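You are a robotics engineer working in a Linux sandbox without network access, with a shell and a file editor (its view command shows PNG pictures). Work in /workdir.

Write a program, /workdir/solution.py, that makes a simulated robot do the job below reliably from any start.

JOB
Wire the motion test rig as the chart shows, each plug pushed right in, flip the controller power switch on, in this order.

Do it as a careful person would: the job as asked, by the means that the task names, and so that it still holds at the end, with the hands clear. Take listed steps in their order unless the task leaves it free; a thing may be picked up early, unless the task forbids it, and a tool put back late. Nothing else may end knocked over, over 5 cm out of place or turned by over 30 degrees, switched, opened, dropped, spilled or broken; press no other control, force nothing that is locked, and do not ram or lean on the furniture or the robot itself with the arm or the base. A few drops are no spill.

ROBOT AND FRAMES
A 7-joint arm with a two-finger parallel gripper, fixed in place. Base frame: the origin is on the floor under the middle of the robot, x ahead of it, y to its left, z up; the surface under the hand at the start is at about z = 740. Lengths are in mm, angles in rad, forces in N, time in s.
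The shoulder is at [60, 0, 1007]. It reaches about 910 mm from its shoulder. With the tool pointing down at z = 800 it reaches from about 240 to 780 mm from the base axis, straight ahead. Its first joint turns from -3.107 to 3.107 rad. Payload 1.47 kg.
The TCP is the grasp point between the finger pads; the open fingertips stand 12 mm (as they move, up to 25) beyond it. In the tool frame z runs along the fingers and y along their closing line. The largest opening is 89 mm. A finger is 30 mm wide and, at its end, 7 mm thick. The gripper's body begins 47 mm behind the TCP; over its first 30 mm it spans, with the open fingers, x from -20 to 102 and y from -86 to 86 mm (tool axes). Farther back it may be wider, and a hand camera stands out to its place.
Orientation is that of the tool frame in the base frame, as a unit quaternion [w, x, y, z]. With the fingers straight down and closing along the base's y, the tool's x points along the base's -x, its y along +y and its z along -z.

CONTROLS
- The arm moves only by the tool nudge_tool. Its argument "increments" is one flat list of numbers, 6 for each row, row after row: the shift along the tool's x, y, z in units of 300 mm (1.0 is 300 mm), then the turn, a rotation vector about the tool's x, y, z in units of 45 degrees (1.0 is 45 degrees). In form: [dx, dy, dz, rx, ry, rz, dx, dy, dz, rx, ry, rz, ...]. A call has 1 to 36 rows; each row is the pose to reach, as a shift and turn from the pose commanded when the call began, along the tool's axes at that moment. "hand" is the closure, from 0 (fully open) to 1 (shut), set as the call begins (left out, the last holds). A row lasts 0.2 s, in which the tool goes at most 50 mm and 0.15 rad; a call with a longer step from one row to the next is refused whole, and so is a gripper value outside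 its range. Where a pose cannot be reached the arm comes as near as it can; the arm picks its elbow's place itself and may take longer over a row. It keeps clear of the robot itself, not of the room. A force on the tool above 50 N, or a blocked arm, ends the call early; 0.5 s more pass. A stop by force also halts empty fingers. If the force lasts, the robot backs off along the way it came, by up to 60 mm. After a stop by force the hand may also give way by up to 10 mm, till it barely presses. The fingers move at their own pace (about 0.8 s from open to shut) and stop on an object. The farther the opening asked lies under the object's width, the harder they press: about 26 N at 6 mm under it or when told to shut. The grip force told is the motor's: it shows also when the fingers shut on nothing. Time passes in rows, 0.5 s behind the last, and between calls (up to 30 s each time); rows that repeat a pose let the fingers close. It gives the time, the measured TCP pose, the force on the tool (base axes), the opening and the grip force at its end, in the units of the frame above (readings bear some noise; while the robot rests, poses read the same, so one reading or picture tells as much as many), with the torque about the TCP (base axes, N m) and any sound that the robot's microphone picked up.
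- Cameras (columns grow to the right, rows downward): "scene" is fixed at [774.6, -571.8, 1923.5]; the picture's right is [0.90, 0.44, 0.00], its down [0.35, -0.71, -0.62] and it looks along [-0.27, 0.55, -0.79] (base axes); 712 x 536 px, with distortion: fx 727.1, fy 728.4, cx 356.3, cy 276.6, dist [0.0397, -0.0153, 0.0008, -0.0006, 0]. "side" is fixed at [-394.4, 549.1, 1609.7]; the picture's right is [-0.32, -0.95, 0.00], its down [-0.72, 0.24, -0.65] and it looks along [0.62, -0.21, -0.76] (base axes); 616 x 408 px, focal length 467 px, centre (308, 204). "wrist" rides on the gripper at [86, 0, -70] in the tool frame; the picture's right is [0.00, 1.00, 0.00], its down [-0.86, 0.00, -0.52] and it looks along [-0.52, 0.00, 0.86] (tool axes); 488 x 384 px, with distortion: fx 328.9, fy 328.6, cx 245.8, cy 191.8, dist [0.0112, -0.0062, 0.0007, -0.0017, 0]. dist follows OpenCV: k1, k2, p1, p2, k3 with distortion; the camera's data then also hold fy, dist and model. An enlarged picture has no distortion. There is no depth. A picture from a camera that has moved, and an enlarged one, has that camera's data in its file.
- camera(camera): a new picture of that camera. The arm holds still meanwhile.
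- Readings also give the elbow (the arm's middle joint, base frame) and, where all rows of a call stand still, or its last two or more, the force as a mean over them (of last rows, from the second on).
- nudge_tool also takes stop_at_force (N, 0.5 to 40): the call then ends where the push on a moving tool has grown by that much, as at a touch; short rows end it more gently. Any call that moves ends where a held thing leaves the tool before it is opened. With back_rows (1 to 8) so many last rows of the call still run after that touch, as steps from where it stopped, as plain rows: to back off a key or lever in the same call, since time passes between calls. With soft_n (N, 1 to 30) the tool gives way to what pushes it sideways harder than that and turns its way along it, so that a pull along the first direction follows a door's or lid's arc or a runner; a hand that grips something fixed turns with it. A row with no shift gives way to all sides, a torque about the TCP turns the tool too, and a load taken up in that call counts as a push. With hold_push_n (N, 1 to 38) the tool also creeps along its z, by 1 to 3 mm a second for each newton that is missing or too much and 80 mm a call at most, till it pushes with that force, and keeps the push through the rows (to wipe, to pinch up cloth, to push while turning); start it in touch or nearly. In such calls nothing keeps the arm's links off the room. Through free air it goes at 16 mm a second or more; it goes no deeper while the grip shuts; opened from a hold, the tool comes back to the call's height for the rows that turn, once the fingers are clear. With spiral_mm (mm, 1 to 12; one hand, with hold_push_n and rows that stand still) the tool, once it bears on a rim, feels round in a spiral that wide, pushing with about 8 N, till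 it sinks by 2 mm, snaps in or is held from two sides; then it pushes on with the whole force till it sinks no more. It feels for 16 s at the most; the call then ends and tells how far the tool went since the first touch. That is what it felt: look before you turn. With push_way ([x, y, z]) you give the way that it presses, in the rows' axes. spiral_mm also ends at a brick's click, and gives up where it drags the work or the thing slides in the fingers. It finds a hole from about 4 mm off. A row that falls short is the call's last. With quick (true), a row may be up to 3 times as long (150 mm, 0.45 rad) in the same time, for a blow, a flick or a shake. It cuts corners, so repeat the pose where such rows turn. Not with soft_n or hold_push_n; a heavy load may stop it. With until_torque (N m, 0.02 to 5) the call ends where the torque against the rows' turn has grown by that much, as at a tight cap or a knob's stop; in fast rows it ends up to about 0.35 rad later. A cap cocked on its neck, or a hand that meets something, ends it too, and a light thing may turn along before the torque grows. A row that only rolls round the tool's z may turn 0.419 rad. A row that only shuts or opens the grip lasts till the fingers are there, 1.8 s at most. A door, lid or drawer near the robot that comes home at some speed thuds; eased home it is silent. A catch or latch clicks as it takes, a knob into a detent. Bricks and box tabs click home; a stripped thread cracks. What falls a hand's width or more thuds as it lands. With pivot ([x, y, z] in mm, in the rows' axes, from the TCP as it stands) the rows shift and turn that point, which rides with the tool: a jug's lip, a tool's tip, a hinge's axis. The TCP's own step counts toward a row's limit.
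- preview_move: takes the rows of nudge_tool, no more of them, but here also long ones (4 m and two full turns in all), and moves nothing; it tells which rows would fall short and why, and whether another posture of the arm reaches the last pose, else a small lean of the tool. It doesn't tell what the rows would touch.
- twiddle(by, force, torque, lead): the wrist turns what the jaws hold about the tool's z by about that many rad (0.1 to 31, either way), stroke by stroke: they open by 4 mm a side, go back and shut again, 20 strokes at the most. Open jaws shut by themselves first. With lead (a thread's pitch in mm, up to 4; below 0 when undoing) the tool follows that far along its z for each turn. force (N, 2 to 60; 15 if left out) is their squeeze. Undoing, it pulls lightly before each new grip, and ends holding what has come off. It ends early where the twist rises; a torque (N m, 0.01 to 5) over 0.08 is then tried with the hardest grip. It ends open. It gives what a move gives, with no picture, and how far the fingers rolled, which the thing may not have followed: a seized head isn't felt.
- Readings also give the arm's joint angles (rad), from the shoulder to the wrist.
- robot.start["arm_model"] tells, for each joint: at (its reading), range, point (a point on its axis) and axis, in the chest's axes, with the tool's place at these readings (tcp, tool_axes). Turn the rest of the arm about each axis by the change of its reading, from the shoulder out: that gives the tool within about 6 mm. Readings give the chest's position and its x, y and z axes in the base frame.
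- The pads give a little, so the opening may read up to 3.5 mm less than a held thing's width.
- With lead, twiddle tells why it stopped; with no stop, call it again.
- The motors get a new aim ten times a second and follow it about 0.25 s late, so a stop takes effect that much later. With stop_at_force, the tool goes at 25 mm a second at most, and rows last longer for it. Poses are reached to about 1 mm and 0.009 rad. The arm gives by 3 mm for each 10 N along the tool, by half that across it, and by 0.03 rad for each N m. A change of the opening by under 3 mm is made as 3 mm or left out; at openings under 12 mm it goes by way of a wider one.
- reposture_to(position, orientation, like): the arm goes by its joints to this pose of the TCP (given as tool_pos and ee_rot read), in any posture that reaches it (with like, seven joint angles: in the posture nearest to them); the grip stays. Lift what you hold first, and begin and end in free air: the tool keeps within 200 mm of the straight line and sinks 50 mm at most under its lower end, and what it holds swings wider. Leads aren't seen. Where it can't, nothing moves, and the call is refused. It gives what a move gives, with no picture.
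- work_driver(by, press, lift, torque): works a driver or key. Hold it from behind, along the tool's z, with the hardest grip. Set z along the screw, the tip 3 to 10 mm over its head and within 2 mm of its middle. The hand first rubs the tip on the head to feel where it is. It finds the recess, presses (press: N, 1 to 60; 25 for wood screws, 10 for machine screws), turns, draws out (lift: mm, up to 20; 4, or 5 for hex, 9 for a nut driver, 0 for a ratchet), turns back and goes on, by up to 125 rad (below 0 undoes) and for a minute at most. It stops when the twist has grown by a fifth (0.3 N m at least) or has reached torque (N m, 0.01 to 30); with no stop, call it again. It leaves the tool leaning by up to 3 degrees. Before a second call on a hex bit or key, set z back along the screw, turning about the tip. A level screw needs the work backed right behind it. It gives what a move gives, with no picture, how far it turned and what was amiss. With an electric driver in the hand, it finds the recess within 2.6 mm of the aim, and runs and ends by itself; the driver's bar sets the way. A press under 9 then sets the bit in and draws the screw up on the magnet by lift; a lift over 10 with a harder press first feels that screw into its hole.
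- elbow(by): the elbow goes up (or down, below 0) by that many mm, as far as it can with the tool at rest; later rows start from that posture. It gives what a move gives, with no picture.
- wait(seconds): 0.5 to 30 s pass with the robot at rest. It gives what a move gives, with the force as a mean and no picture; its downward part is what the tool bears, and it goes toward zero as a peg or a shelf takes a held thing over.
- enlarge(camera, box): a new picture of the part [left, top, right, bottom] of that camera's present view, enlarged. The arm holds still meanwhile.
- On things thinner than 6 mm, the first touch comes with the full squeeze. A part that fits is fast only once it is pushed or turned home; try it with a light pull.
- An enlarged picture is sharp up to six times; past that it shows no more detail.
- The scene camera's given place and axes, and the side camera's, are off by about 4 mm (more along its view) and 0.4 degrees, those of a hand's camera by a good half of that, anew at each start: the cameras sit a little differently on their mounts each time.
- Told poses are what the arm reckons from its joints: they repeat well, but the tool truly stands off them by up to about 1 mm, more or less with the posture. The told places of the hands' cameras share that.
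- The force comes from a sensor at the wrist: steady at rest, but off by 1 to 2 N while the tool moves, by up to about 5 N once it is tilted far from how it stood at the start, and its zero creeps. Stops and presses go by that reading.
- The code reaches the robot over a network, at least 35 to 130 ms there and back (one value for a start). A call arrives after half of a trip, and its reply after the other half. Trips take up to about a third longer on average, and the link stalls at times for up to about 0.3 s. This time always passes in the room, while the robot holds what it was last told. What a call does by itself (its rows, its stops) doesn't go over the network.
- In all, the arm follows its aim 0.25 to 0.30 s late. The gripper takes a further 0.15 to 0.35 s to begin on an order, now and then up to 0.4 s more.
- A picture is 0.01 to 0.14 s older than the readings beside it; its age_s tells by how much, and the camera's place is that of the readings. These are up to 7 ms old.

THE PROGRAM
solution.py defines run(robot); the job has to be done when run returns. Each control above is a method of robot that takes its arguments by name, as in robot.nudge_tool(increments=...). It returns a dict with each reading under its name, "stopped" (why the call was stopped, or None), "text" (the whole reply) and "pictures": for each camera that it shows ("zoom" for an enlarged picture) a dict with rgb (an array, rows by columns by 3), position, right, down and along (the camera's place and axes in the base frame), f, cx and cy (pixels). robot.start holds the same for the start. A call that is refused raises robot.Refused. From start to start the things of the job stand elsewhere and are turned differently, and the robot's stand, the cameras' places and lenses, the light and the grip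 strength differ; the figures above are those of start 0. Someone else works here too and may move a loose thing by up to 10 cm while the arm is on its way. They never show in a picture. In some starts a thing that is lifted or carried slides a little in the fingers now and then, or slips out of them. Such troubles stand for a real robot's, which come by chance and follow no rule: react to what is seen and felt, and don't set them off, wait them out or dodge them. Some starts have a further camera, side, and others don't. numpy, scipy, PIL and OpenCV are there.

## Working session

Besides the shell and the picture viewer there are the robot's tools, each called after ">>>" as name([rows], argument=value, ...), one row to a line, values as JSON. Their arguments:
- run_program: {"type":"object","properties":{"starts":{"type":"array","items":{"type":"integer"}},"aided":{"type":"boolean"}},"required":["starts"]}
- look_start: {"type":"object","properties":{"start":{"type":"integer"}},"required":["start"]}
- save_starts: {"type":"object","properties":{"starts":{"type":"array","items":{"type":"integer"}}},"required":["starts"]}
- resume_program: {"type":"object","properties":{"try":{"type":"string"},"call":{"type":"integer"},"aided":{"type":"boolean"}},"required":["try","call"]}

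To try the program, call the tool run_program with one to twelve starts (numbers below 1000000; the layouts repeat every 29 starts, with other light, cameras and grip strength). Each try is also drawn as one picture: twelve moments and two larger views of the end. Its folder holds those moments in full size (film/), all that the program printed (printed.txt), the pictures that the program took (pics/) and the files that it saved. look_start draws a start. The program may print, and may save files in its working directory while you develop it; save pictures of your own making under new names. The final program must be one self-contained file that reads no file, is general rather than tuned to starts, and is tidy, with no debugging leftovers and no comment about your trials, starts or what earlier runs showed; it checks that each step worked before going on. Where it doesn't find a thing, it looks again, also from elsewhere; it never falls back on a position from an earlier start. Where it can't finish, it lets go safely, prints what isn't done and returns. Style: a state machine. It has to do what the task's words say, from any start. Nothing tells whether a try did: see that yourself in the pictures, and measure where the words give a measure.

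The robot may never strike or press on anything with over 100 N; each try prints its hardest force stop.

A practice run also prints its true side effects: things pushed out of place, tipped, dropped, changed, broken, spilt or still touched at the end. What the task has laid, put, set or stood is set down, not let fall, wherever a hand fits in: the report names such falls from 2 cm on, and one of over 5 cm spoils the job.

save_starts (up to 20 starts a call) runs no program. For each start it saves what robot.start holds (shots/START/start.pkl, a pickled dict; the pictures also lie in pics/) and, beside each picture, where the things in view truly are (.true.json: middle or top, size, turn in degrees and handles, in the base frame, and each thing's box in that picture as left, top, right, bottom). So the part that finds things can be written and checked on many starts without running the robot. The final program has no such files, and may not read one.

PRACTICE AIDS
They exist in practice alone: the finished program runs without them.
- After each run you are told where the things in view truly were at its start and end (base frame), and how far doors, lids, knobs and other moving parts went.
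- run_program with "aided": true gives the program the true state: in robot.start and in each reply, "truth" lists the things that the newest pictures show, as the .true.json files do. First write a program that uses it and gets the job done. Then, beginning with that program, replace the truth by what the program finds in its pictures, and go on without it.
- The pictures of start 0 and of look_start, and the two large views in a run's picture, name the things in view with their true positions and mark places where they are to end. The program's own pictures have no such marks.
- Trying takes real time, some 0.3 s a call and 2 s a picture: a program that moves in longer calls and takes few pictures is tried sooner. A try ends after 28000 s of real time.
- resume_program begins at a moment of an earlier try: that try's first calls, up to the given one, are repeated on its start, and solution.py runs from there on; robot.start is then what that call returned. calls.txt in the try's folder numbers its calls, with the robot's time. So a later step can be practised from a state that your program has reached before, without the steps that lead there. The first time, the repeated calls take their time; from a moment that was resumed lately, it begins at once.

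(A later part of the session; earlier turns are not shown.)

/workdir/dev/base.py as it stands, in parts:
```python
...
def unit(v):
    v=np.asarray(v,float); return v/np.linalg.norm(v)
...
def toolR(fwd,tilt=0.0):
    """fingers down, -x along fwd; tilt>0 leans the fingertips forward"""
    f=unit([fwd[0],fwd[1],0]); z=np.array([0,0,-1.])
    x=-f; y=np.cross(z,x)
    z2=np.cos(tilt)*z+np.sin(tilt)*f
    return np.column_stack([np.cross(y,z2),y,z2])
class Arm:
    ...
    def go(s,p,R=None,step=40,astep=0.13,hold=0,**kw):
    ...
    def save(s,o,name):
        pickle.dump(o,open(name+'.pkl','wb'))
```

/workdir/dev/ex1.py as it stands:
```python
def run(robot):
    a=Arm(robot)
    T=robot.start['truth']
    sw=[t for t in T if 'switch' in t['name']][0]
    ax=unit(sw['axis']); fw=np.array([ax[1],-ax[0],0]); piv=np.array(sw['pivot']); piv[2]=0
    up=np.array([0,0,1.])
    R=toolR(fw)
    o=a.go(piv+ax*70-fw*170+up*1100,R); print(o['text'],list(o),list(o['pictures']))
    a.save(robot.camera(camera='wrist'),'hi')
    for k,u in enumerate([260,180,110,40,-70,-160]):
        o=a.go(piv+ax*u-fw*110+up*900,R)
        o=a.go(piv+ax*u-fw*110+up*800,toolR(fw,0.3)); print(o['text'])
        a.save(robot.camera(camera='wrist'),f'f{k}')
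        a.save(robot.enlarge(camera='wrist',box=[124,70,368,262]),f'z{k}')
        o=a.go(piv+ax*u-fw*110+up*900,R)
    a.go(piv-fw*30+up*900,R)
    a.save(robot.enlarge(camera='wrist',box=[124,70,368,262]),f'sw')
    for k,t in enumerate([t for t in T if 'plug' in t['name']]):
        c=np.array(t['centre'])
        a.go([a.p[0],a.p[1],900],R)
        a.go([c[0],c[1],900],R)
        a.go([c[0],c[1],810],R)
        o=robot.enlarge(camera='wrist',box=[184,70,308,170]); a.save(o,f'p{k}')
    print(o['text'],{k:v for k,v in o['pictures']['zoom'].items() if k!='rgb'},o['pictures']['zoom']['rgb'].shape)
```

>>> run_program(starts=[0], aided=true)

```text
start 0: the program ran to its end; ended at 90 s after 74 calls; force stops 0; side effects: none; picture: runs/003_start0/film.png
truly, at the start (base frame, mm): red lead middle [228.0, 438.0, 743.0]; red plug middle [83.0, 552.0, 747.0], turned 52.0 degrees; red plug middle [374.0, 323.0, 747.0], turned -128.0 degrees; green lead middle [88.0, 407.0, 743.0]; green plug middle [-25.0, 553.0, 747.0], turned 38.0 degrees; green plug middle [202.0, 261.0, 747.0], turned -142.0 degrees; blue lead middle [204.0, 584.0, 743.0]; blue plug middle [102.0, 736.0, 747.0], turned 34.0 degrees; blue plug middle [305.0, 431.0, 747.0], turned -146.0 degrees; white lead middle [520.0, 54.0, 743.0]; white plug middle [389.0, 185.0, 747.0], turned 46.0 degrees; white plug middle [656.0, -72.0, 747.0], turned -134.0 degrees; yellow lead middle [454.0, 227.0, 743.0]; yellow plug middle [365.0, 389.0, 747.0], turned 29.0 degrees; yellow plug middle [544.0, 64.0, 747.0], turned -151.0 degrees; controller power switch middle [483.0, 370.0, 818.0], turned to -0.0 degrees (shut 0.0, open 50.0)
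truly, at the end (base frame, mm): red lead middle [228.0, 438.0, 743.0]; red plug middle [83.0, 552.0, 747.0], turned 52.0 degrees; red plug middle [374.0, 323.0, 747.0], turned -128.0 degrees; green lead middle [88.0, 407.0, 743.0]; green plug middle [-25.0, 553.0, 747.0], turned 38.0 degrees; green plug middle [202.0, 261.0, 747.0], turned -142.0 degrees; blue lead middle [204.0, 584.0, 743.0]; blue plug middle [102.0, 736.0, 747.0], turned 34.0 degrees; blue plug middle [305.0, 431.0, 747.0], turned -146.0 degrees; white lead middle [520.0, 54.0, 743.0]; white plug middle [389.0, 185.0, 747.0], turned 46.0 degrees; white plug middle [656.0, -72.0, 747.0], turned -134.0 degrees; yellow lead middle [454.0, 227.0, 743.0]; yellow plug middle [365.0, 389.0, 747.0], turned 29.0 degrees; yellow plug middle [544.0, 64.0, 747.0], turned -151.0 degrees; controller power switch middle [483.0, 370.0, 818.0], turned to -0.0 degrees (shut 0.0, open 50.0)
truly, parts that move: controller power switch turns from 0 (shut) to 50 (open) degrees: -0 at the start, -0 to -0 on the way, -0 at the end
s: [[1.0, 0.0, 0.0], [0.0, 1.0, -0.0001], [0.0, 0.0001, 1.0]]
time: 9.8
tool_pos: [282.3, 423.6, 800.8]
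ee_rot: [0.137, -0.378, 0.914, 0.058]
ft_force: [0.0, 0.1, 0.3]
moment: [-0.02, 0.01, -0.01]
gripper_width: 88.8
finger_force: 0.1
joint angles: [0.997, 0.201, 0.07, 2.445, -0.424, 0.227, -2.461]
elbow: [117.0, 94.0, 1283.9]
joints allow a turn about the tool's z of: [5.934, -1.047]
chest position: [-0.1, 0.1, 1006.9]
chest axes: [[1.0, 0.0, 0.0], [0.0, 1.0, 0.0], [0.0, 0.0, 1.0]]
time: 13.6
tool_pos: [331.8, 373.6, 800.3]
ee_rot: [0.138, -0.379, 0.913, 0.057]
ft_force: [-0.2, 0.1, 0.3]
moment: [-0.02, -0.03, -0.01]
gripper_width: 88.8
finger_force: 0.1
joint angles: [0.81, 0.161, 0.103, 2.52, -0.326, 0.171, -2.705]
elbow: [124.0, 75.0, 1287.9]
joints allow a turn about the tool's z of: [6.283, -1.047]
chest position: [-0.1, 0.1, 1006.9]
chest axes: [[1.0, 0.0, 0.0], [0.0, 1.0, 0.0], [0.0, 0.0, 1.0]]
time: 17.7
tool_pos: [381.0, 325.0, 800.1]
ee_rot: [0.139, -0.377, 0.914, 0.056]
ft_force: [0.0, -0.1, 0.0]
moment: [0.01, 0.01, 0.0]
gripper_width: 88.8
finger_force: 0.0
joint angles: [-0.089, 0.227, 0.789, 2.513, -0.66, 0.208, -2.634]
elbow: [165.0, 27.8, 1284.0]
joints allow a turn about the tool's z of: [6.283, -0.873]
chest position: [-0.1, 0.1, 1006.9]
chest axes: [[1.0, 0.0, 0.0], [0.0, 1.0, 0.0], [0.0, 0.0, 1.0]]
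time: 21.6
tool_pos: [459.0, 247.3, 800.4]
ee_rot: [0.138, -0.379, 0.913, 0.057]
ft_force: [0.1, 0.1, -0.1]
moment: [0.02, 0.01, 0.01]
gripper_width: 88.8
finger_force: 0.1
joint angles: [-0.693, 0.49, 1.127, 2.419, -0.995, 0.37, -2.688]
elbow: [211.9, -63.9, 1255.1]
joints allow a turn about the tool's z of: [6.283, -0.524]
chest position: [-0.0, 0.1, 1006.9]
chest axes: [[1.0, 0.0, -0.0001], [0.0, 1.0, -0.0001], [0.0001, 0.0001, 1.0]]
time: 25.4
tool_pos: [522.5, 183.5, 799.6]
ee_rot: [0.138, -0.378, 0.913, 0.058]
ft_force: [-0.2, -0.2, 0.1]
moment: [0.03, -0.02, 0.01]
gripper_width: 88.8
finger_force: 0.0
joint angles: [-0.93, 0.794, 1.243, 2.278, -1.176, 0.6, -2.812]
elbow: [231.9, -146.8, 1200.1]
joints allow a turn about the tool's z of: [6.283, -0.349]
chest position: [-0.1, 0.1, 1006.9]
chest axes: [[1.0, 0.0, 0.0], [0.0, 1.0, 0.0], [0.0, 0.0, 1.0]]
3.85 times; it has an f, cx and cy of its own {'position': array([379.7,  82.7, 949.5]), 'right': array([-0.7026,  0.7116,  0.0026]), 'down': array([0.6112, 0.6016, 0.5142]), 'along': array([ 0.3644,  0.3628, -0.8577]), 'f': 1266.2, 'cx': 242.9, 'cy': 469.0, 'age_s': 0.03} (385, 488, 3)
```

```bash
cd /workdir; ls runs runs/003_start0 runs/003_start0/pics | head -80; head -40 runs/003_start0/printed.txt; head -8 runs/003_start0/calls.txt; cat > dev/mos.py <<'EOF'
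import sys,pickle,cv2,numpy as np
def load(f):
    if f.endswith('.pkl'):
        o=pickle.load(open(f,'rb')); p=o['pictures'] if 'pictures' in o else {'a':o}
        p=p.get('zoom') or p.get('wrist') or list(p.values())[0]
        return np.ascontiguousarray(p['rgb'][:,:,::-1])
    return cv2.imread(f)
def mosaic(ims,cols,out,scale=1.0,names=None):
    h=max(i.shape[0] for i in ims); w=max(i.shape[1] for i in ims)
    h=int(h*scale);w=int(w*scale)
    rows=(len(ims)+cols-1)//cols
    M=np.zeros((rows*h,cols*w,3),np.uint8)
    for k,i in enumerate(ims):
        i=cv2.resize(i,None,fx=scale,fy=scale,interpolation=cv2.INTER_AREA if scale<1 else cv2.INTER_CUBIC)[:h,:w].copy()
        if names: cv2.putText(i,names[k],(3,14),0,0.45,(0,255,255),1)
        M[k//cols*h:k//cols*h+i.shape[0],k%cols*w:k%cols*w+i.shape[1]]=i
    cv2.imwrite(out,M)
if __name__=='__main__':
    out,cols,scale=sys.argv[1],int(sys.argv[2]),float(sys.argv[3]); fs=sys.argv[4:]
    mosaic([load(f) for f in fs],cols,out,scale,[f.split('/')[-1][:-4] for f in fs])
EOF
```

```text
runs:
003_start0

runs/003_start0:
calls.txt
f0.pkl
f1.pkl
f2.pkl
f3.pkl
f4.pkl
f5.pkl
film
film.png
hi.pkl
p0.pkl
p1.pkl
p2.pkl
p3.pkl
p4.pkl
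p5.pkl
p6.pkl
p7.pkl
p8.pkl
p9.pkl
pics
printed.txt
solution.py
sw.pkl
z0.pkl
z1.pkl
z2.pkl
z3.pkl
z4.pkl
z5.pkl

runs/003_start0/pics:
000_scene.json
000_scene.png
000_side.json
000_side.png
000_wrist.json
000_wrist.png
002_wrist.json
002_wrist.png
006_wrist.json
006_wrist.png
007_zoom.json
007_zoom.png
011_wrist.json
011_wrist.png
012_zoom.json
012_zoom.png
017_wrist.json
017_wrist.png
018_zoom.json
018_zoom.png
023_wrist.json
023_wrist.png
024_zoom.json
024_zoom.png
029_wrist.json
029_wrist.png
030_zoom.json
030_zoom.png
034_wrist.json
034_wrist.png
035_zoom.json
035_zoom.png
039_zoom.json
039_zoom.png
044_zoom.json
044_zoom.png
049_zoom.json
049_zoom.png
054_zoom.json
054_zoom.png
059_zoom.json
059_zoom.png
064_zoom.json
064_zoom.png
time: 2.0
tool_pos: [316.8, 302.8, 1099.6]
ee_rot: [0.0, -0.382, 0.924, 0.0]
ft_force: [-0.3, -0.6, 0.5]
moment: [0.05, -0.03, 0.0]
gripper_width: 88.8
finger_force: 0.1
joint angles: [0.862, -0.269, 0.003, 1.939, 0.002, 1.471, -3.06]
elbow: [41.9, -21.1, 1303.0]
joints allow a turn about the tool's z of: [6.283, 0.0]
chest position: [-0.2, -0.0, 1006.9]
chest axes: [[1.0, 0.0, 0.0001], [0.0, 1.0, 0.0001], [-0.0001, -0.0001, 1.0]] ['stopped', 'text', 'time', 'tool_pos', 'ee_rot', 'ft_force', 'moment', 'gripper_width', 'finger_force', 'joint angles', 'elbow', "joints allow a turn about the tool's z of", 'chest position', 'chest axes', 'truth', 'pictures'] []
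time: 5.6
tool_pos: [225.2, 481.1, 800.2]
ee_rot: [0.138, -0.379, 0.913, 0.059]
ft_force: [-0.2, 0.1, 0.1]
moment: [-0.01, -0.01, -0.01]
gripper_width: 88.8
finger_force: 0.1
joint angles: [1.136, 0.283, 0.099, 2.313, -0.513, 0.311, -2.229]
elbow: [111.0, 121.8, 1273.9]
joints allow a turn about the tool's z of: [4.887, -1.047]
chest position: [-0.1, 0.1, 1006.9]
chest axes: [[1.0, 0.0, 0.0], [0.0, 1.0, -0.0001], [0.0, 0.0001, 1.0]]
time: 9.8
tool_pos: [282.3, 423.6, 800.8]
ee_rot: [0.137, -0.378, 0.914, 0.058]
ft_force: [0.0, 0.1, 0.3]
moment: [-0.02, 0.01, -0.01]
gripper_width: 88.8
finger_force: 0.1
joint angles: [0.997, 0.201, 0.07, 2.445, -0.424, 0.227, -2.461]
elbow: [117.0, 94.0, 1283.9]
joints allow a turn about the tool's z of: [5.934, -1.047]
chest position: [-0.1, 0.1, 1006.9]
chest axes: [[1.0, 0.0, 0.0], [0.0, 1.0, 0.0], [0.0, 0.0, 1.0]]
time: 13.6
tool_pos: [331.8, 373.6, 800.3]
ee_rot: [0.138, -0.379, 0.913, 0.057]
ft_force: [-0.2, 0.1, 0.3]
1 2.0 s nudge_tool
2 2.1 s camera
3 4.3 s nudge_tool
4 5.6 s nudge_tool
5 5.7 s camera
6 5.8 s enlarge
7 7.4 s nudge_tool
8 8.4 s nudge_tool
```

```bash
cd /workdir; R=runs/003_start0; python3 dev/mos.py view/a.png 4 1 $R/hi.pkl $R/f?.pkl $R/sw.pkl $R/z?.pkl; python3 dev/mos.py view/b.png 5 0.8 $R/p?.pkl
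```

```text
(no output)
```

View /workdir/view/a.png

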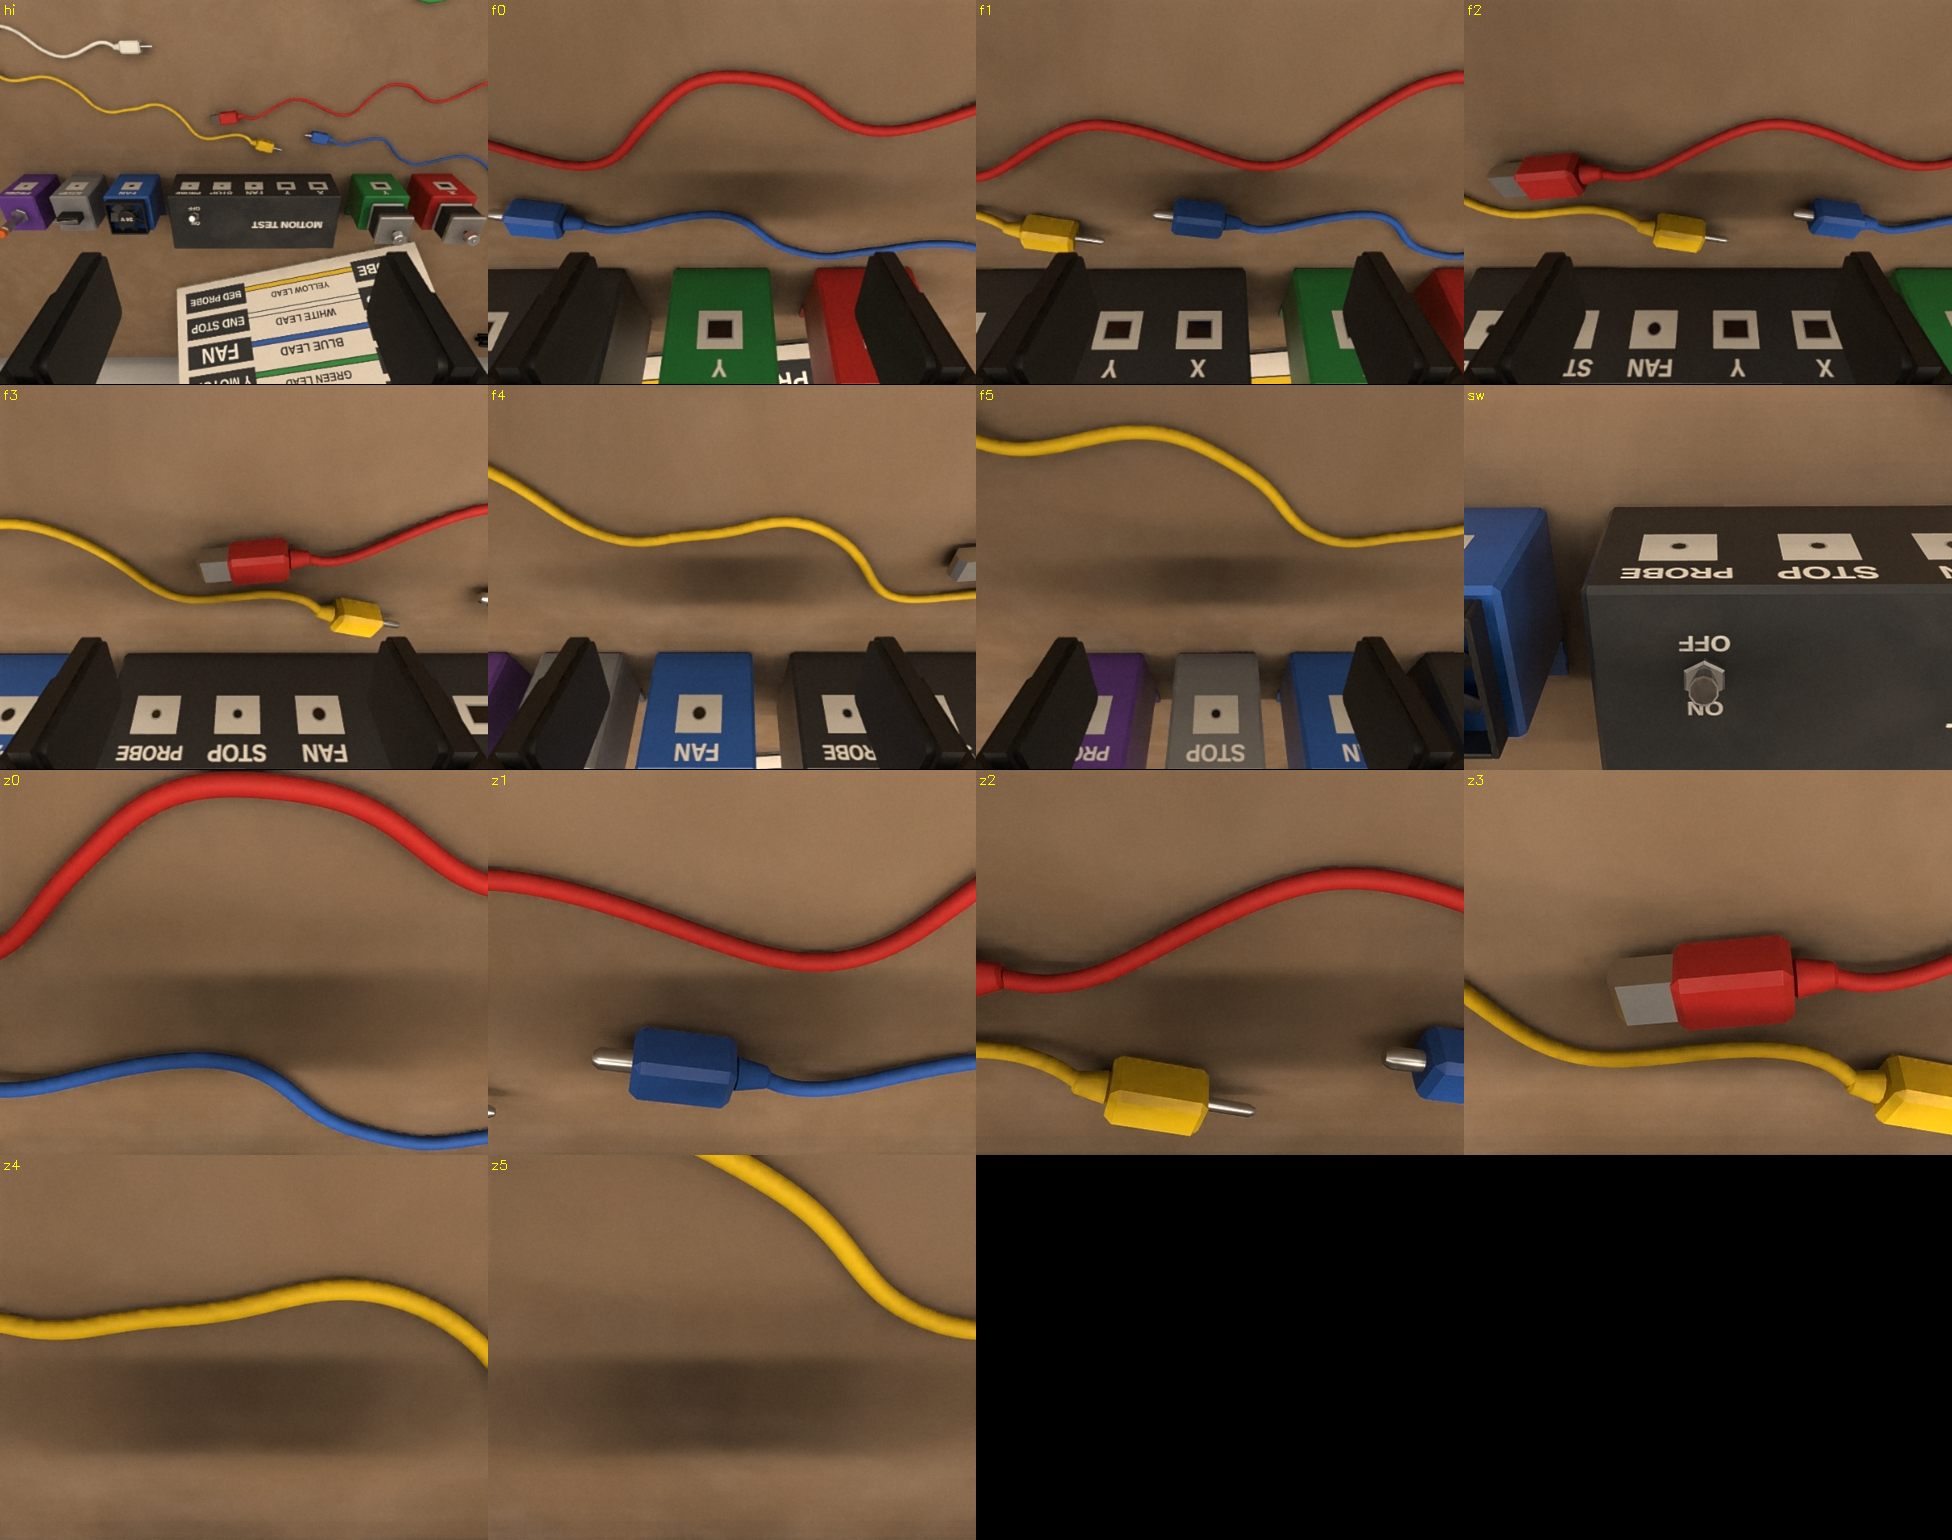

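View /workdir/view/b.png

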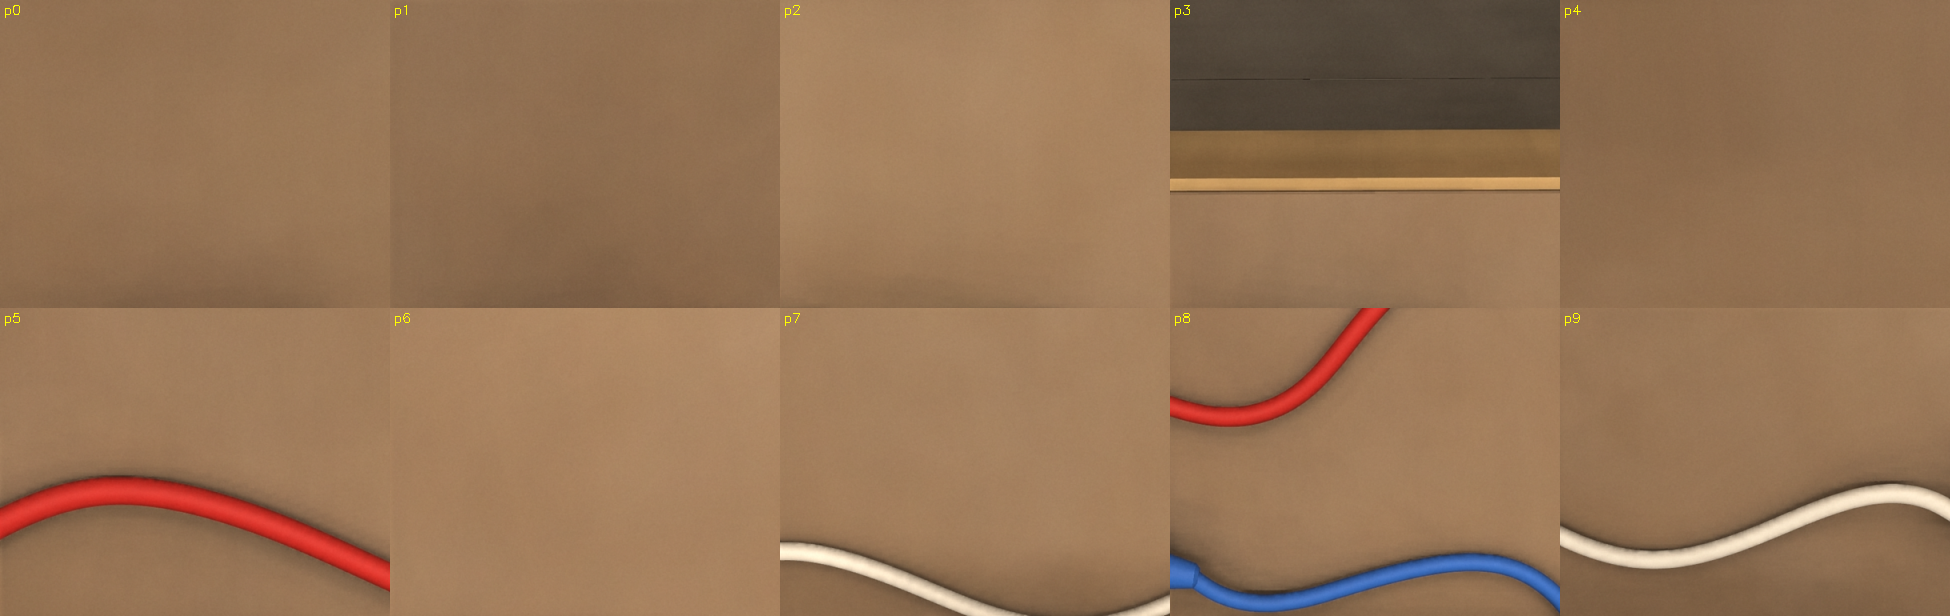

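```bash
cd /workdir; cat > dev/m1.py <<'EOF'
import pickle,cv2,numpy as np
R='runs/003_start0/'
def rays(c,uv):
    uv=np.array(uv,float).reshape(-1,1,2)
    K=np.array([[c['f'],0,c['cx']],[0,c.get('fy',c['f']),c['cy']],[0,0,1]])
    n=cv2.undistortPoints(uv,K,np.array(c.get('dist',np.zeros(5)))).reshape(-1,2)
    return n[:,:1]*c['right']+n[:,1:]*c['down']+c['along']
ax=np.array([-1,1,0])/2**.5; fw=np.array([1,1,0])/2**.5; piv=np.array([487,374,0.])
B=np.array([ax,fw,[0,0,1]])
for k in range(6):
    c=pickle.load(open(R+f'f{k}.pkl','rb'))['pictures']['wrist']
    im=c['rgb']; g=im.min(2)
    # bottom edge
    col=im[240:300,235].astype(int); d=np.abs(np.diff(col,axis=0)).sum(1); r=240+d.argmax()+.5
    d=rays(c,[[235,r]])[0]; P=c['position']+d*(740-c['position'][2])/d[2]; face=(P-piv)@fw
    print(k,'face',face)
    m=(g>110).astype(np.uint8); m[:290]=0
    cs,h=cv2.findContours(m,cv2.RETR_CCOMP,cv2.CHAIN_APPROX_NONE)
    for cc,hh in zip(cs,h[0]):
        if cv2.contourArea(cc)<40: continue
        D=rays(c,cc[:,0]); t=(face-(c['position']-piv)@fw)/(D@fw); Q=(c['position']+D*t[:,None]-piv)@B.T
        lo,hi=Q.min(0),Q.max(0)
        if abs((lo[2]+hi[2])/2-775)<8: print('   ','hole' if hh[3]>=0 else 'plate',((lo+hi)/2)[[0,2]].round(1),(hi-lo)[[0,2]].round(1))
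EOF
python3 dev/m1.py; python3 - <<'EOF'
import json,numpy as np
for i in range(29):
    t=json.load(open(f'/workdir/shots/{i}/pics/000_scene.true.json'))['things']
    sw=[x for x in t if 'switch' in x['name']][0]
    ax=np.array(sw['axis']);ax/=np.linalg.norm(ax);fw=np.array([ax[1],-ax[0],0]);pv=np.array(sw['pivot'])
    s=f"{i} piv u{pv@ax:.0f} v{pv@fw:.0f} | "
    for x in t:
        if 'plug' in x['name']:
            c=np.array(x['centre'])-pv
            s+=f"{x['name'][0]}({c@ax:.0f},{c@fw:.0f},{x['centre'][2]-747:.0f},{(x['yaw']-np.degrees(np.arctan2(fw[1],fw[0]))+90)%180-90:.0f}{'' if x['tilt']==90 else ' T%d'%x['tilt']}) "
    print(s)
EOF
```

```text
0 face -26.79853616299187
    plate [128.5 777.4] [11.1 19.6]
    plate [253.2 777.3] [23.7 19.7]
1 face -26.943568544332287
    plate [166.9 778.3] [23.5 18.1]
    plate [ 43.4 772.9] [ 5.2 10.5]
    plate [122.6 777.4] [23.9 19.4]
    hole [122.6 776.8] [16.  12.4]
    plate [245.7 777.5] [ 7.1 19.3]
2 face -26.523864758899027
    plate [123.9 780. ] [23.7 13.7]
    plate [168.1 777.3] [23.3 19.9]
    plate [ 79.1 777.1] [24.1 19.3]
    plate [ 42.3 777.1] [ 8.5 19.3]
    plate [-14.8 777.1] [13.9 19.7]
3 face -26.621793256297373
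    plate [167.  777.3] [19.8 19.7]
    plate [ 79.8 777.4] [24.3 19.7]
    hole [ 79.9 777.2] [8.5 8. ]
    plate [ 35.2 777.3] [24.1 19.8]
    hole [ 35.1 776.9] [6.6 6.4]
    plate [ -9.3 777.2] [24.3 19.8]
    hole [ -9.3 777. ] [6.6 5.9]
    plate [-88.6 777.1] [21.4 20.3]
    hole [-90.3 776.9] [8.2 7.5]
4 face -26.825310820999942
    plate [ 46.9 776.9] [ 4.1 18.2]
    plate [-10.3 777.3] [19.7 19.8]
    hole [ -7.8 777.1] [6.6 5.9]
    plate [-89.  777.4] [24.4 19.8]
    hole [-89.1 777.2] [8.9 8. ]
5 face -27.549175238164576
    plate [-163.5  780.9] [23.8 12.4]
    plate [-226.6  777.4] [ 9.5 19.6]
    plate [-95.4 777.4] [ 9.1 19.7]
    hole [-95.9 772.8] [6.5 9.4]
0 piv u-80 v609 | r(412,-160,0,7) r(44,-116,0,7) g(489,-235,0,-7) g(122,-281,0,-7) b(528,-16,0,-11) b(169,-88,0,-11) w(-64,-203,0,1) w(-435,-196,0,1) y(97,-76,0,-16) y(-260,-179,0,-16) 
1 piv u-130 v659 | r(590,-192,0,13) r(231,-109,0,13) g(450,-162,0,-14) g(91,-250,0,-14) b(416,-98,0,3) b(51,-79,0,3) w(-43,-80,0,-19) w(-395,-198,0,-19) y(109,-139,0,-5) y(-261,-169,0,-5) 
2 piv u-81 v659 | r(375,-236,0,18 T89) r(21,-127,0,17 T92) g(456,-213,0,-7) g(88,-255,0,-7) b(415,-26,0,-7) b(52,-70,0,-7) w(140,-115,0,5) w(-227,-81,0,3) y(-36,-76,0,-28) y(-379,-202,0,-21) 
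3 piv u-129 v609 | r(473,-228,0,-2) r(114,-284,0,0) g(455,-283,0,6) g(91,-223,0,3) b(572,-66,0,-2) b(206,-77,0,-2) w(-114,-80,0,-6) w(-483,-117,0,-6) y(35,-105,0,-10) y(-330,-172,0,-10) 
4 piv u-30 v610 | r(573,-209,0,6) r(205,-171,0,6) g(482,-231,0,14) g(122,-141,0,14) b(417,-212,0,-8) b(54,-263,0,-8) w(-67,-183,0,23) w(-429,-118,0,-1) y(74,-67,0,-9) y(-286,-146,0,-6) 
5 piv u20 v659 | r(524,-158,0,-12) r(163,-236,0,-12) g(419,-46,0,-9) g(54,-105,0,-9) b(482,-47,0,-12) b(123,-123,0,-12) w(49,-226,0,1) w(-321,-221,0,1) y(-44,-182,0,14) y(-404,-91,0,14) 
6 piv u-79 v659 | r(511,-233,0,-6) r(141,-253,0,-3) g(417,-215,0,8) g(52,-156,0,9) b(493,-52,0,-8) b(129,-100,0,-8) w(-19,-80,0,-25) w(-367,-199,0,-19) y(58,-192,0,10) y(-305,-131,0,13 T88) 
7 piv u-129 v709 | r(397,-244,0,16 T89) r(38,-222,0,5) g(472,-235,0,-5) g(105,-272,0,-4) b(476,-86,0,-6) b(111,-125,0,-6) w(-52,-223,0,1) w(-424,-218,0,1) y(11,-134,0,9) y(-355,-78,0,9) 
8 piv u-30 v610 | r(432,-282,0,9) r(67,-223,0,9) g(525,-97,0,-14) g(167,-188,0,-14) b(373,-168,0,16 T89) b(21,-67,0,16) w(-45,-234,0,6) w(-414,-194,0,6) y(161,-111,0,-11) y(-204,-180,0,-11) 
9 piv u70 v609 | r(471,-258,0,0) r(101,-254,0,0) g(385,-100,0,1) g(15,-93,0,1) b(499,33,0,-18) b(151,-81,0,-18) w(82,-100,0,-17) w(-272,-210,0,-17) y(-53,-80,0,9) y(-419,-20,0,9) 
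10 piv u71 v659 | r(492,-249,0,2) r(122,-233,0,4) g(398,-207,0,18) g(32,-142,0,0) b(376,-141,0,-25) b(37,-276,0,-18 T89) w(142,-286,0,9) w(-224,-227,0,9) y(-83,-59,0,6) y(-451,-17,0,6) 
11 piv u70 v609 | r(407,-241,0,9) r(42,-180,0,10) g(475,-163,0,-2) g(105,-175,0,-2) b(376,-74,0,3) b(10,-57,0,3) w(71,-127,0,3) w(-299,-105,0,3) y(-34,-111,0,-8) y(-401,-165,0,-8) 
12 piv u-80 v609 | r(580,-221,0,18) r(231,-104,0,20 T88) g(389,-57,0,-9) g(23,-117,0,-9) b(472,-130,0,2) b(105,-136,0,0) w(62,-211,0,16) w(-294,-107,0,16) y(-6,-156,0,-4) y(-375,-182,0,-4) 
13 piv u-130 v659 | r(504,-267,0,3) r(134,-250,0,2) g(486,-170,0,15) g(129,-74,0,15) b(542,-6,0,-18) b(194,-117,1,-15 T87) w(69,-111,0,-1) w(-297,-119,0,-4) y(3,-133,0,5 T89) y(-362,-75,0,12) 
14 piv u-30 v709 | r(520,-242,0,-2) r(151,-255,0,-2) g(396,-191,0,12) g(39,-97,0,14) b(520,-148,0,1) b(151,-147,0,-4 T89) w(-89,-72,0,-16) w(-445,-174,0,-16) y(25,-177,0,3) y(-346,-159,0,3) 
15 piv u-30 v610 | r(519,-143,0,-13) r(160,-229,0,-13) g(517,-255,0,11) g(153,-186,0,11) b(442,-151,0,10) b(82,-85,0,10) w(-42,-117,0,4) w(-412,-95,0,4) y(59,-145,0,-4) y(-312,-169,0,-4) 
16 piv u-30 v659 | r(490,-286,0,1) r(121,-282,0,1) g(404,-193,0,4) g(35,-165,0,4) b(501,-91,0,-4) b(136,-115,0,-4) w(35,-238,0,-8) w(-333,-286,0,-8) y(-5,-87,0,-10) y(-371,-148,0,-10) 
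17 piv u-30 v659 | r(456,-241,0,-2) r(86,-255,0,-2) g(527,-211,0,18) g(176,-94,0,18) b(435,-104,0,-1) b(68,-110,0,-1) w(101,-70,0,-20) w(-247,-197,0,-20) y(-86,-98,0,16) y(-443,2,0,16) 
18 piv u-80 v709 | r(532,-278,0,7) r(165,-235,0,7) g(549,-171,0,10) g(189,-94,0,15) b(449,-111,0,-5) b(88,-134,0,2) w(-81,-206,0,17) w(-437,-100,0,17) y(-6,-136,0,9) y(-373,-78,0,9) 
19 piv u-80 v609 | r(535,-258,0,0) r(165,-260,0,0) g(433,-70,0,-11) g(71,-144,0,-11) b(538,-148,0,10) b(177,-86,0,9 T89) w(68,-253,0,3) w(-302,-235,0,3) y(49,-105,0,4) y(-320,-80,0,4) 
20 piv u-30 v709 | r(455,-259,0,20) r(103,-149,0,15) g(491,-168,0,-2) g(128,-210,0,1) b(459,-71,0,2) b(93,-59,0,2) w(-52,-95,0,-11) w(-414,-168,0,-11) y(-20,-139,0,7) y(-388,-95,0,7) 
21 piv u70 v609 | r(511,-128,0,-17) r(160,-234,0,-10) g(485,-177,0,-5 T89) g(120,-149,0,4) b(405,-128,0,8) b(42,-79,0,8) w(-53,-230,0,15) w(-412,-135,0,15) y(38,-160,0,-1) y(-333,-165,0,-1) 
22 piv u-79 v659 | r(426,-165,0,-4) r(57,-193,0,-4) g(531,-155,0,-5) g(163,-185,0,-5) b(514,-26,0,-15) b(161,-124,0,-15) w(66,-246,0,5) w(-303,-214,0,5) y(-39,-128,0,-8) y(-405,-182,0,-8) 
23 piv u-129 v709 | r(438,-225,0,2) r(74,-211,0,1) g(402,-187,0,-3) g(45,-256,0,-9) b(517,-136,0,10) b(156,-74,0,10) w(-91,-95,0,-17) w(-438,-209,0,0) y(34,-143,0,-3) y(-339,-140,0,-4) 
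24 piv u-79 v659 | r(467,-252,0,2) r(97,-241,0,2) g(479,-211,0,0) g(110,-210,0,0) b(457,-23,0,-18) b(109,-137,0,-18) w(31,-198,0,-12) w(-332,-275,0,-12) y(-1,-159,0,-7) y(-368,-207,0,-7) 
25 piv u21 v609 | r(426,-279,0,13) r(66,-194,0,13) g(455,-161,0,-17) g(102,-272,0,-17) b(491,-70,0,-6) b(127,-110,0,-6) w(61,-109,0,1) w(-310,-103,0,1) y(-39,-155,0,2) y(-409,-139,0,2) 
26 piv u21 v609 | r(525,-283,0,2) r(155,-272,0,2) g(442,-70,0,-4) g(74,-99,0,-4) b(414,-118,0,9) b(52,-59,0,9) w(-9,-235,0,19) w(-355,-103,0,16) y(-26,-111,0,-11) y(-387,-187,0,-9) 
27 piv u21 v709 | r(512,-247,0,-6) r(145,-288,0,-6) g(430,-79,0,-12) g(67,-153,0,-12) b(438,-223,0,4) b(74,-199,0,4) w(-18,-198,0,-11) w(-382,-270,0,-11) y(-20,-119,0,7) y(-387,-74,0,7) 
28 piv u21 v609 | r(528,-153,0,-13) r(168,-237,0,-13) g(406,-280,0,0) g(36,-282,0,0) b(436,-7,0,-10) b(74,-70,0,-10) w(23,-120,0,0) w(-349,-118,0,0) y(122,-139,0,-4) y(-248,-168,0,-5) 
```

```bash
cd /workdir; cat > dev/kin.py <<'EOF'
import numpy as np, pickle, json
from scipy.spatial.transform import Rotation as Rot
from scipy.optimize import least_squares
def rod(a,t):
    K=np.array([[0,-a[2],a[1]],[a[2],0,-a[0]],[-a[1],a[0],0]]); return np.eye(3)+np.sin(t)*K+(1-np.cos(t))*K@K
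class Kin:
    def __init__(s,st):
        m=st['arm_model']; s.q0=np.array(m['at']); s.lim=np.array(m['range']); s.pt=np.array(m['point'])+st['chest position']
        s.ax=np.array(m['axis']); s.ax/=np.linalg.norm(s.ax,axis=1)[:,None]; s.tcp=np.array(m['tcp'])+st['chest position']; s.R0=np.array(m['tool_axes']).T
    def fk(s,q,jac=False):
        R=np.eye(3); t=np.zeros(3); P=[];A=[]
        for i in range(7):
            P.append(R@s.pt[i]+t); A.append(R@s.ax[i])
            Ri=rod(s.ax[i],q[i]-s.q0[i]); t=t+R@(s.pt[i]-Ri@s.pt[i]); R=R@Ri
        p=R@s.tcp+t
        if jac: return p,R@s.R0,np.array(P),np.array(A)
        return p,R@s.R0
    def ik(s,p,R,q,marg=0.05,it=60):
        q=np.array(q,float); lo=s.lim[:,0]+marg; hi=s.lim[:,1]-marg; q=np.clip(q,lo,hi)
        for _ in range(it):
            pp,RR,P,A=s.fk(q,True)
            e=np.r_[p-pp,300*Rot.from_matrix(R@RR.T).as_rotvec()]
            if np.linalg.norm(e)<0.05: break
            J=np.vstack([np.cross(A,pp-P).T,300*A.T])
            free=np.ones(7,bool)
            for _ in range(3):
                Jf=J*free; d=Jf.T@np.linalg.solve(Jf@Jf.T+25*np.eye(6),e)
                bad=((q<=lo)&(d<0))|((q>=hi)&(d>0))
                if not bad.any(): break
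                free&=~bad
            d*=min(1,0.3/np.abs(d).max()); q=np.clip(q+d,lo,hi)
        return q,np.linalg.norm(e)
EOF
cat > dev/k1.py <<'EOF'
import sys; sys.path.insert(0,'dev')
from kin import *; from base import toolR
st=pickle.load(open('shots/0/start.pkl','rb')); K=Kin(st)
print(K.fk([0.997, 0.201, 0.07, 2.445, -0.424, 0.227, -2.461])[0],K.fk([-0.93, 0.794, 1.243, 2.278, -1.176, 0.6, -2.812])[0])
print(K.fk(np.zeros(7),True))
for tilt in (0,0.2,0.35):
  print('tilt',tilt)
  for v in (520,580,630):
    for sg in (-1,1):
      s=''
      for u in range(-300,451,50):
        p=np.array([60+v,u,797.]); R=toolR([1,0],tilt); az=np.arctan2(u,v)
        best=None
        for q3 in (0,-sg*0.6,-sg*1.2):
            q,e=K.ik(p,R,[az-q3*.5,0.6,q3,1.5,0,0.9,sg*2.8])
            if e<0.5: best=q;break
        s+=f' {u}:{best[2]:.1f}/{best[3]:.1f}' if best is not None else f' {u}:--'
      print(v,sg,s)
EOF
python3 dev/k1.py
```

```text
[282.33234068 423.83103059 800.87117405] [522.17453173 183.98705407 799.78715512]
(array([-4.10228908e+01,  8.37620629e-02,  1.88919736e+03]), array([[-1.00000002e+00, -8.14217586e-06, -1.03673987e-05],
       [ 8.15193365e-06, -1.00000002e+00,  2.33373296e-05],
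       [-1.03875891e-05,  2.33172456e-05,  1.00000001e+00]]), array([[ 5.99000000e+01,  1.00000000e-01,  1.00690000e+03],
       [ 5.99000000e+01,  1.00000000e-01,  1.00690000e+03],
       [ 5.99084760e+01,  1.00860037e-01,  1.29991135e+03],
       [ 1.12424186e+02,  9.24664541e-02,  1.29989907e+03],
       [ 3.49554376e+01,  1.40771684e-01,  1.64240885e+03],
       [ 3.49554376e+01,  1.40771684e-01,  1.64240885e+03],
       [-4.10363147e+01,  9.52492486e-02,  1.73939736e+03]]), array([[ 0.00000000e+00,  0.00000000e+00,  1.00000000e+00],
       [-7.28767140e-06,  1.00000000e+00,  0.00000000e+00],
       [ 8.41217537e-05, -1.81935333e-06,  9.99999996e-01],
       [ 8.68943634e-05,  9.99999996e-01, -3.22171283e-05],
       [ 5.06941930e-05,  7.62418116e-05,  9.99999996e-01],
       [-3.16559910e-05,  9.99999999e-01, -1.03572530e-05],
       [-1.03673986e-05,  2.33373294e-05,  1.00000000e+00]]))
tilt 0
520 -1  -300:1.6/1.6 -250:1.2/1.7 -200:1.0/1.8 -150:0.8/1.9 -100:0.7/2.0 -50:0.5/2.0 0:0.3/2.0 50:0.1/2.0 100:0.0/2.0 150:0.0/1.9 200:-0.0/1.9 250:-0.0/1.8 300:-0.0/1.7 350:-0.0/1.5 400:-0.1/1.3 450:-0.1/1.1
520 1  -300:0.0/1.7 -250:0.0/1.8 -200:0.0/1.9 -150:-0.0/1.9 -100:-0.0/2.0 -50:-0.1/2.0 0:-0.3/2.0 50:-0.5/2.0 100:-0.7/2.0 150:-0.8/1.9 200:-1.0/1.8 250:-1.2/1.7 300:-1.6/1.6 350:-- 400:-- 450:--
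580 -1  -300:-- -250:1.2/1.4 -200:1.0/1.5 -150:0.8/1.6 -100:0.6/1.7 -50:0.5/1.7 0:0.3/1.8 50:0.1/1.7 100:0.0/1.7 150:0.0/1.7 200:0.0/1.6 250:-0.0/1.5 300:-0.0/1.3 350:-0.0/1.2 400:-0.0/0.9 450:--
580 1  -300:0.0/1.3 -250:0.0/1.5 -200:-0.0/1.6 -150:-0.0/1.7 -100:-0.0/1.7 -50:-0.1/1.7 0:-0.3/1.8 50:-0.5/1.7 100:-0.6/1.7 150:-0.8/1.6 200:-1.0/1.5 250:-1.2/1.4 300:-- 350:-- 400:-- 450:--
630 -1  -300:-- -250:-- -200:1.1/1.2 -150:0.8/1.3 -100:0.6/1.4 -50:0.4/1.5 0:0.3/1.5 50:0.1/1.5 100:0.0/1.4 150:0.0/1.4 200:0.0/1.3 250:-0.0/1.2 300:-0.0/1.0 350:-0.0/0.6 400:-- 450:--
630 1  -300:0.0/1.0 -250:0.0/1.2 -200:-0.0/1.3 -150:-0.0/1.4 -100:-0.0/1.4 -50:-0.1/1.5 0:-0.3/1.5 50:-0.4/1.5 100:-0.6/1.4 150:-0.8/1.3 200:-1.1/1.2 250:-- 300:-- 350:-- 400:-- 450:--
tilt 0.2
520 -1  -300:1.3/1.8 -250:1.1/1.9 -200:0.9/2.0 -150:0.8/2.1 -100:0.6/2.2 -50:0.5/2.2 0:0.3/2.2 50:0.0/2.2 100:-0.0/2.2 150:-0.0/2.1 200:-0.1/2.1 250:-0.1/2.0 300:-0.1/1.9 350:-0.1/1.7 400:-0.1/1.6 450:-0.1/1.4
520 1  -300:0.1/1.9 -250:0.1/2.0 -200:0.1/2.1 -150:0.0/2.1 -100:0.0/2.2 -50:-0.0/2.2 0:-0.3/2.2 50:-0.5/2.2 100:-0.6/2.2 150:-0.8/2.1 200:-0.9/2.0 250:-1.1/1.9 300:-1.3/1.8 350:-- 400:-- 450:--
580 -1  -300:-- -250:1.1/1.7 -200:0.9/1.8 -150:0.7/1.9 -100:0.6/1.9 -50:0.4/2.0 0:0.2/2.0 50:0.0/2.0 100:-0.0/1.9 150:-0.0/1.9 200:-0.0/1.8 250:-0.1/1.7 300:-0.1/1.6 350:-0.1/1.5 400:-0.1/1.3 450:-0.1/1.0
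580 1  -300:0.1/1.6 -250:0.1/1.7 -200:0.0/1.8 -150:0.0/1.9 -100:0.0/1.9 -50:-0.0/2.0 0:-0.2/2.0 50:-0.4/2.0 100:-0.6/1.9 150:-0.7/1.9 200:-0.9/1.8 250:-1.1/1.7 300:-- 350:-- 400:-- 450:--
630 -1  -300:-- -250:1.2/1.4 -200:0.9/1.5 -150:0.7/1.6 -100:0.5/1.7 -50:0.4/1.7 0:0.2/1.7 50:0.0/1.7 100:0.0/1.7 150:-0.0/1.7 200:-0.0/1.6 250:-0.1/1.5 300:-0.1/1.3 350:-0.1/1.2 400:-0.1/0.9 450:--
630 1  -300:0.1/1.3 -250:0.1/1.5 -200:0.0/1.6 -150:0.0/1.7 -100:-0.0/1.7 -50:-0.0/1.7 0:-0.2/1.7 50:-0.4/1.7 100:-0.5/1.7 150:-0.7/1.6 200:-0.9/1.5 250:-1.2/1.4 300:-- 350:-- 400:-- 450:--
tilt 0.35
520 -1  -300:1.2/1.9 -250:1.0/2.0 -200:0.9/2.1 -150:0.7/2.2 -100:0.6/2.3 -50:0.4/2.3 0:0.1/2.4 50:-0.0/2.3 100:-0.1/2.3 150:-0.2/2.3 200:-0.2/2.2 250:-0.2/2.1 300:-0.2/2.0 350:-0.2/1.9 400:-0.2/1.7 450:-0.2/1.5
520 1  -300:0.2/2.0 -250:0.2/2.1 -200:0.2/2.2 -150:0.2/2.3 -100:0.1/2.3 -50:0.0/2.3 0:-0.1/2.4 50:-0.4/2.3 100:-0.6/2.3 150:-0.7/2.2 200:-0.9/2.1 250:-1.0/2.0 300:-1.2/1.9 350:-- 400:-- 450:--
580 -1  -300:1.3/1.7 -250:1.0/1.8 -200:0.8/1.9 -150:0.6/2.0 -100:0.5/2.1 -50:0.3/2.1 0:0.1/2.1 50:-0.0/2.1 100:-0.1/2.1 150:-0.1/2.0 200:-0.1/2.0 250:-0.2/1.9 300:-0.2/1.8 350:-0.2/1.6 400:-0.2/1.4 450:-0.2/1.2
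580 1  -300:0.2/1.8 -250:0.2/1.9 -200:0.1/2.0 -150:0.1/2.0 -100:0.1/2.1 -50:0.0/2.1 0:-0.1/2.1 50:-0.3/2.1 100:-0.5/2.1 150:-0.6/2.0 200:-0.8/1.9 250:-1.0/1.8 300:-1.3/1.7 350:-- 400:-- 450:--
630 -1  -300:-- -250:1.0/1.6 -200:0.8/1.7 -150:0.6/1.8 -100:0.5/1.8 -50:0.3/1.9 0:0.1/1.9 50:0.0/1.9 100:-0.0/1.9 150:-0.1/1.8 200:-0.1/1.7 250:-0.1/1.6 300:-0.1/1.5 350:-0.1/1.4 400:-0.2/1.2 450:-0.2/0.8
630 1  -300:0.1/1.5 -250:0.1/1.6 -200:0.1/1.7 -150:0.1/1.8 -100:0.0/1.9 -50:-0.0/1.9 0:-0.1/1.9 50:-0.3/1.9 100:-0.5/1.8 150:-0.6/1.8 200:-0.8/1.7 250:-1.0/1.6 300:-- 350:-- 400:-- 450:--
```

```bash
cd /workdir; cat > dev/ex2.py <<'EOF'
def run(robot):
    a=Arm(robot)
    T=robot.start['truth']
    sw=[t for t in T if 'switch' in t['name']][0]
    ax=unit(sw['axis']); fw=np.array([ax[1],-ax[0],0]); piv=np.array(sw['pivot']); piv[2]=0
    up=np.array([0,0,1.])
    R=toolR(-ax)
    P=np.array([330,250,0.])
    a.go(P+up*900,R)
    for h in (0,0.45,0.6,0.7,0.8,0.85,1):
        o=a.go(P+up*775,R,hand=h,hold=6); w=o['gripper_width']
        a.save(robot.camera(camera='wrist'),f'h{int(h*100):03d}')
        o=a.go(P+up*745,R,step=1.0,stop_at_force=3)
        o2=robot.wait(seconds=0.5)
        print('HAND',h,w,o['tool_pos'],o['ft_force'],o2['tool_pos'],o2['ft_force'])
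    a.go(P+up*800,R,hand=0,hold=3)
    for k,t in enumerate([t for t in T if 'plug' in t['name']]):
        if k not in (1,5,8,6): continue
        c=np.array(t['centre']); y=np.radians(t['yaw']+90); d=np.array([np.cos(y),np.sin(y),0])
        a.go([a.p[0],a.p[1],900])
        R=toolR(-ax)
        # straight down view
        Rd=toolR(-ax,-0.0)
        for j,(Rv,dist) in enumerate([(toolR(-ax),170),(toolR(fw+-ax*0.5),170)]):
            look=Rv@np.array([-0.516,0,0.8566]); cam=c-look*dist
            p=cam-Rv@np.array([86,0,-70]); 
            a.go(p+up*70,Rv); a.go(p,Rv)
            o=robot.enlarge(camera='wrist',box=[184,144,308,240]); a.save(o,f'p{k}_{j}')
            a.go(p+up*70,Rv)
EOF
cat dev/base.py dev/ex2.py > solution.py
```

```text
(no output)
```

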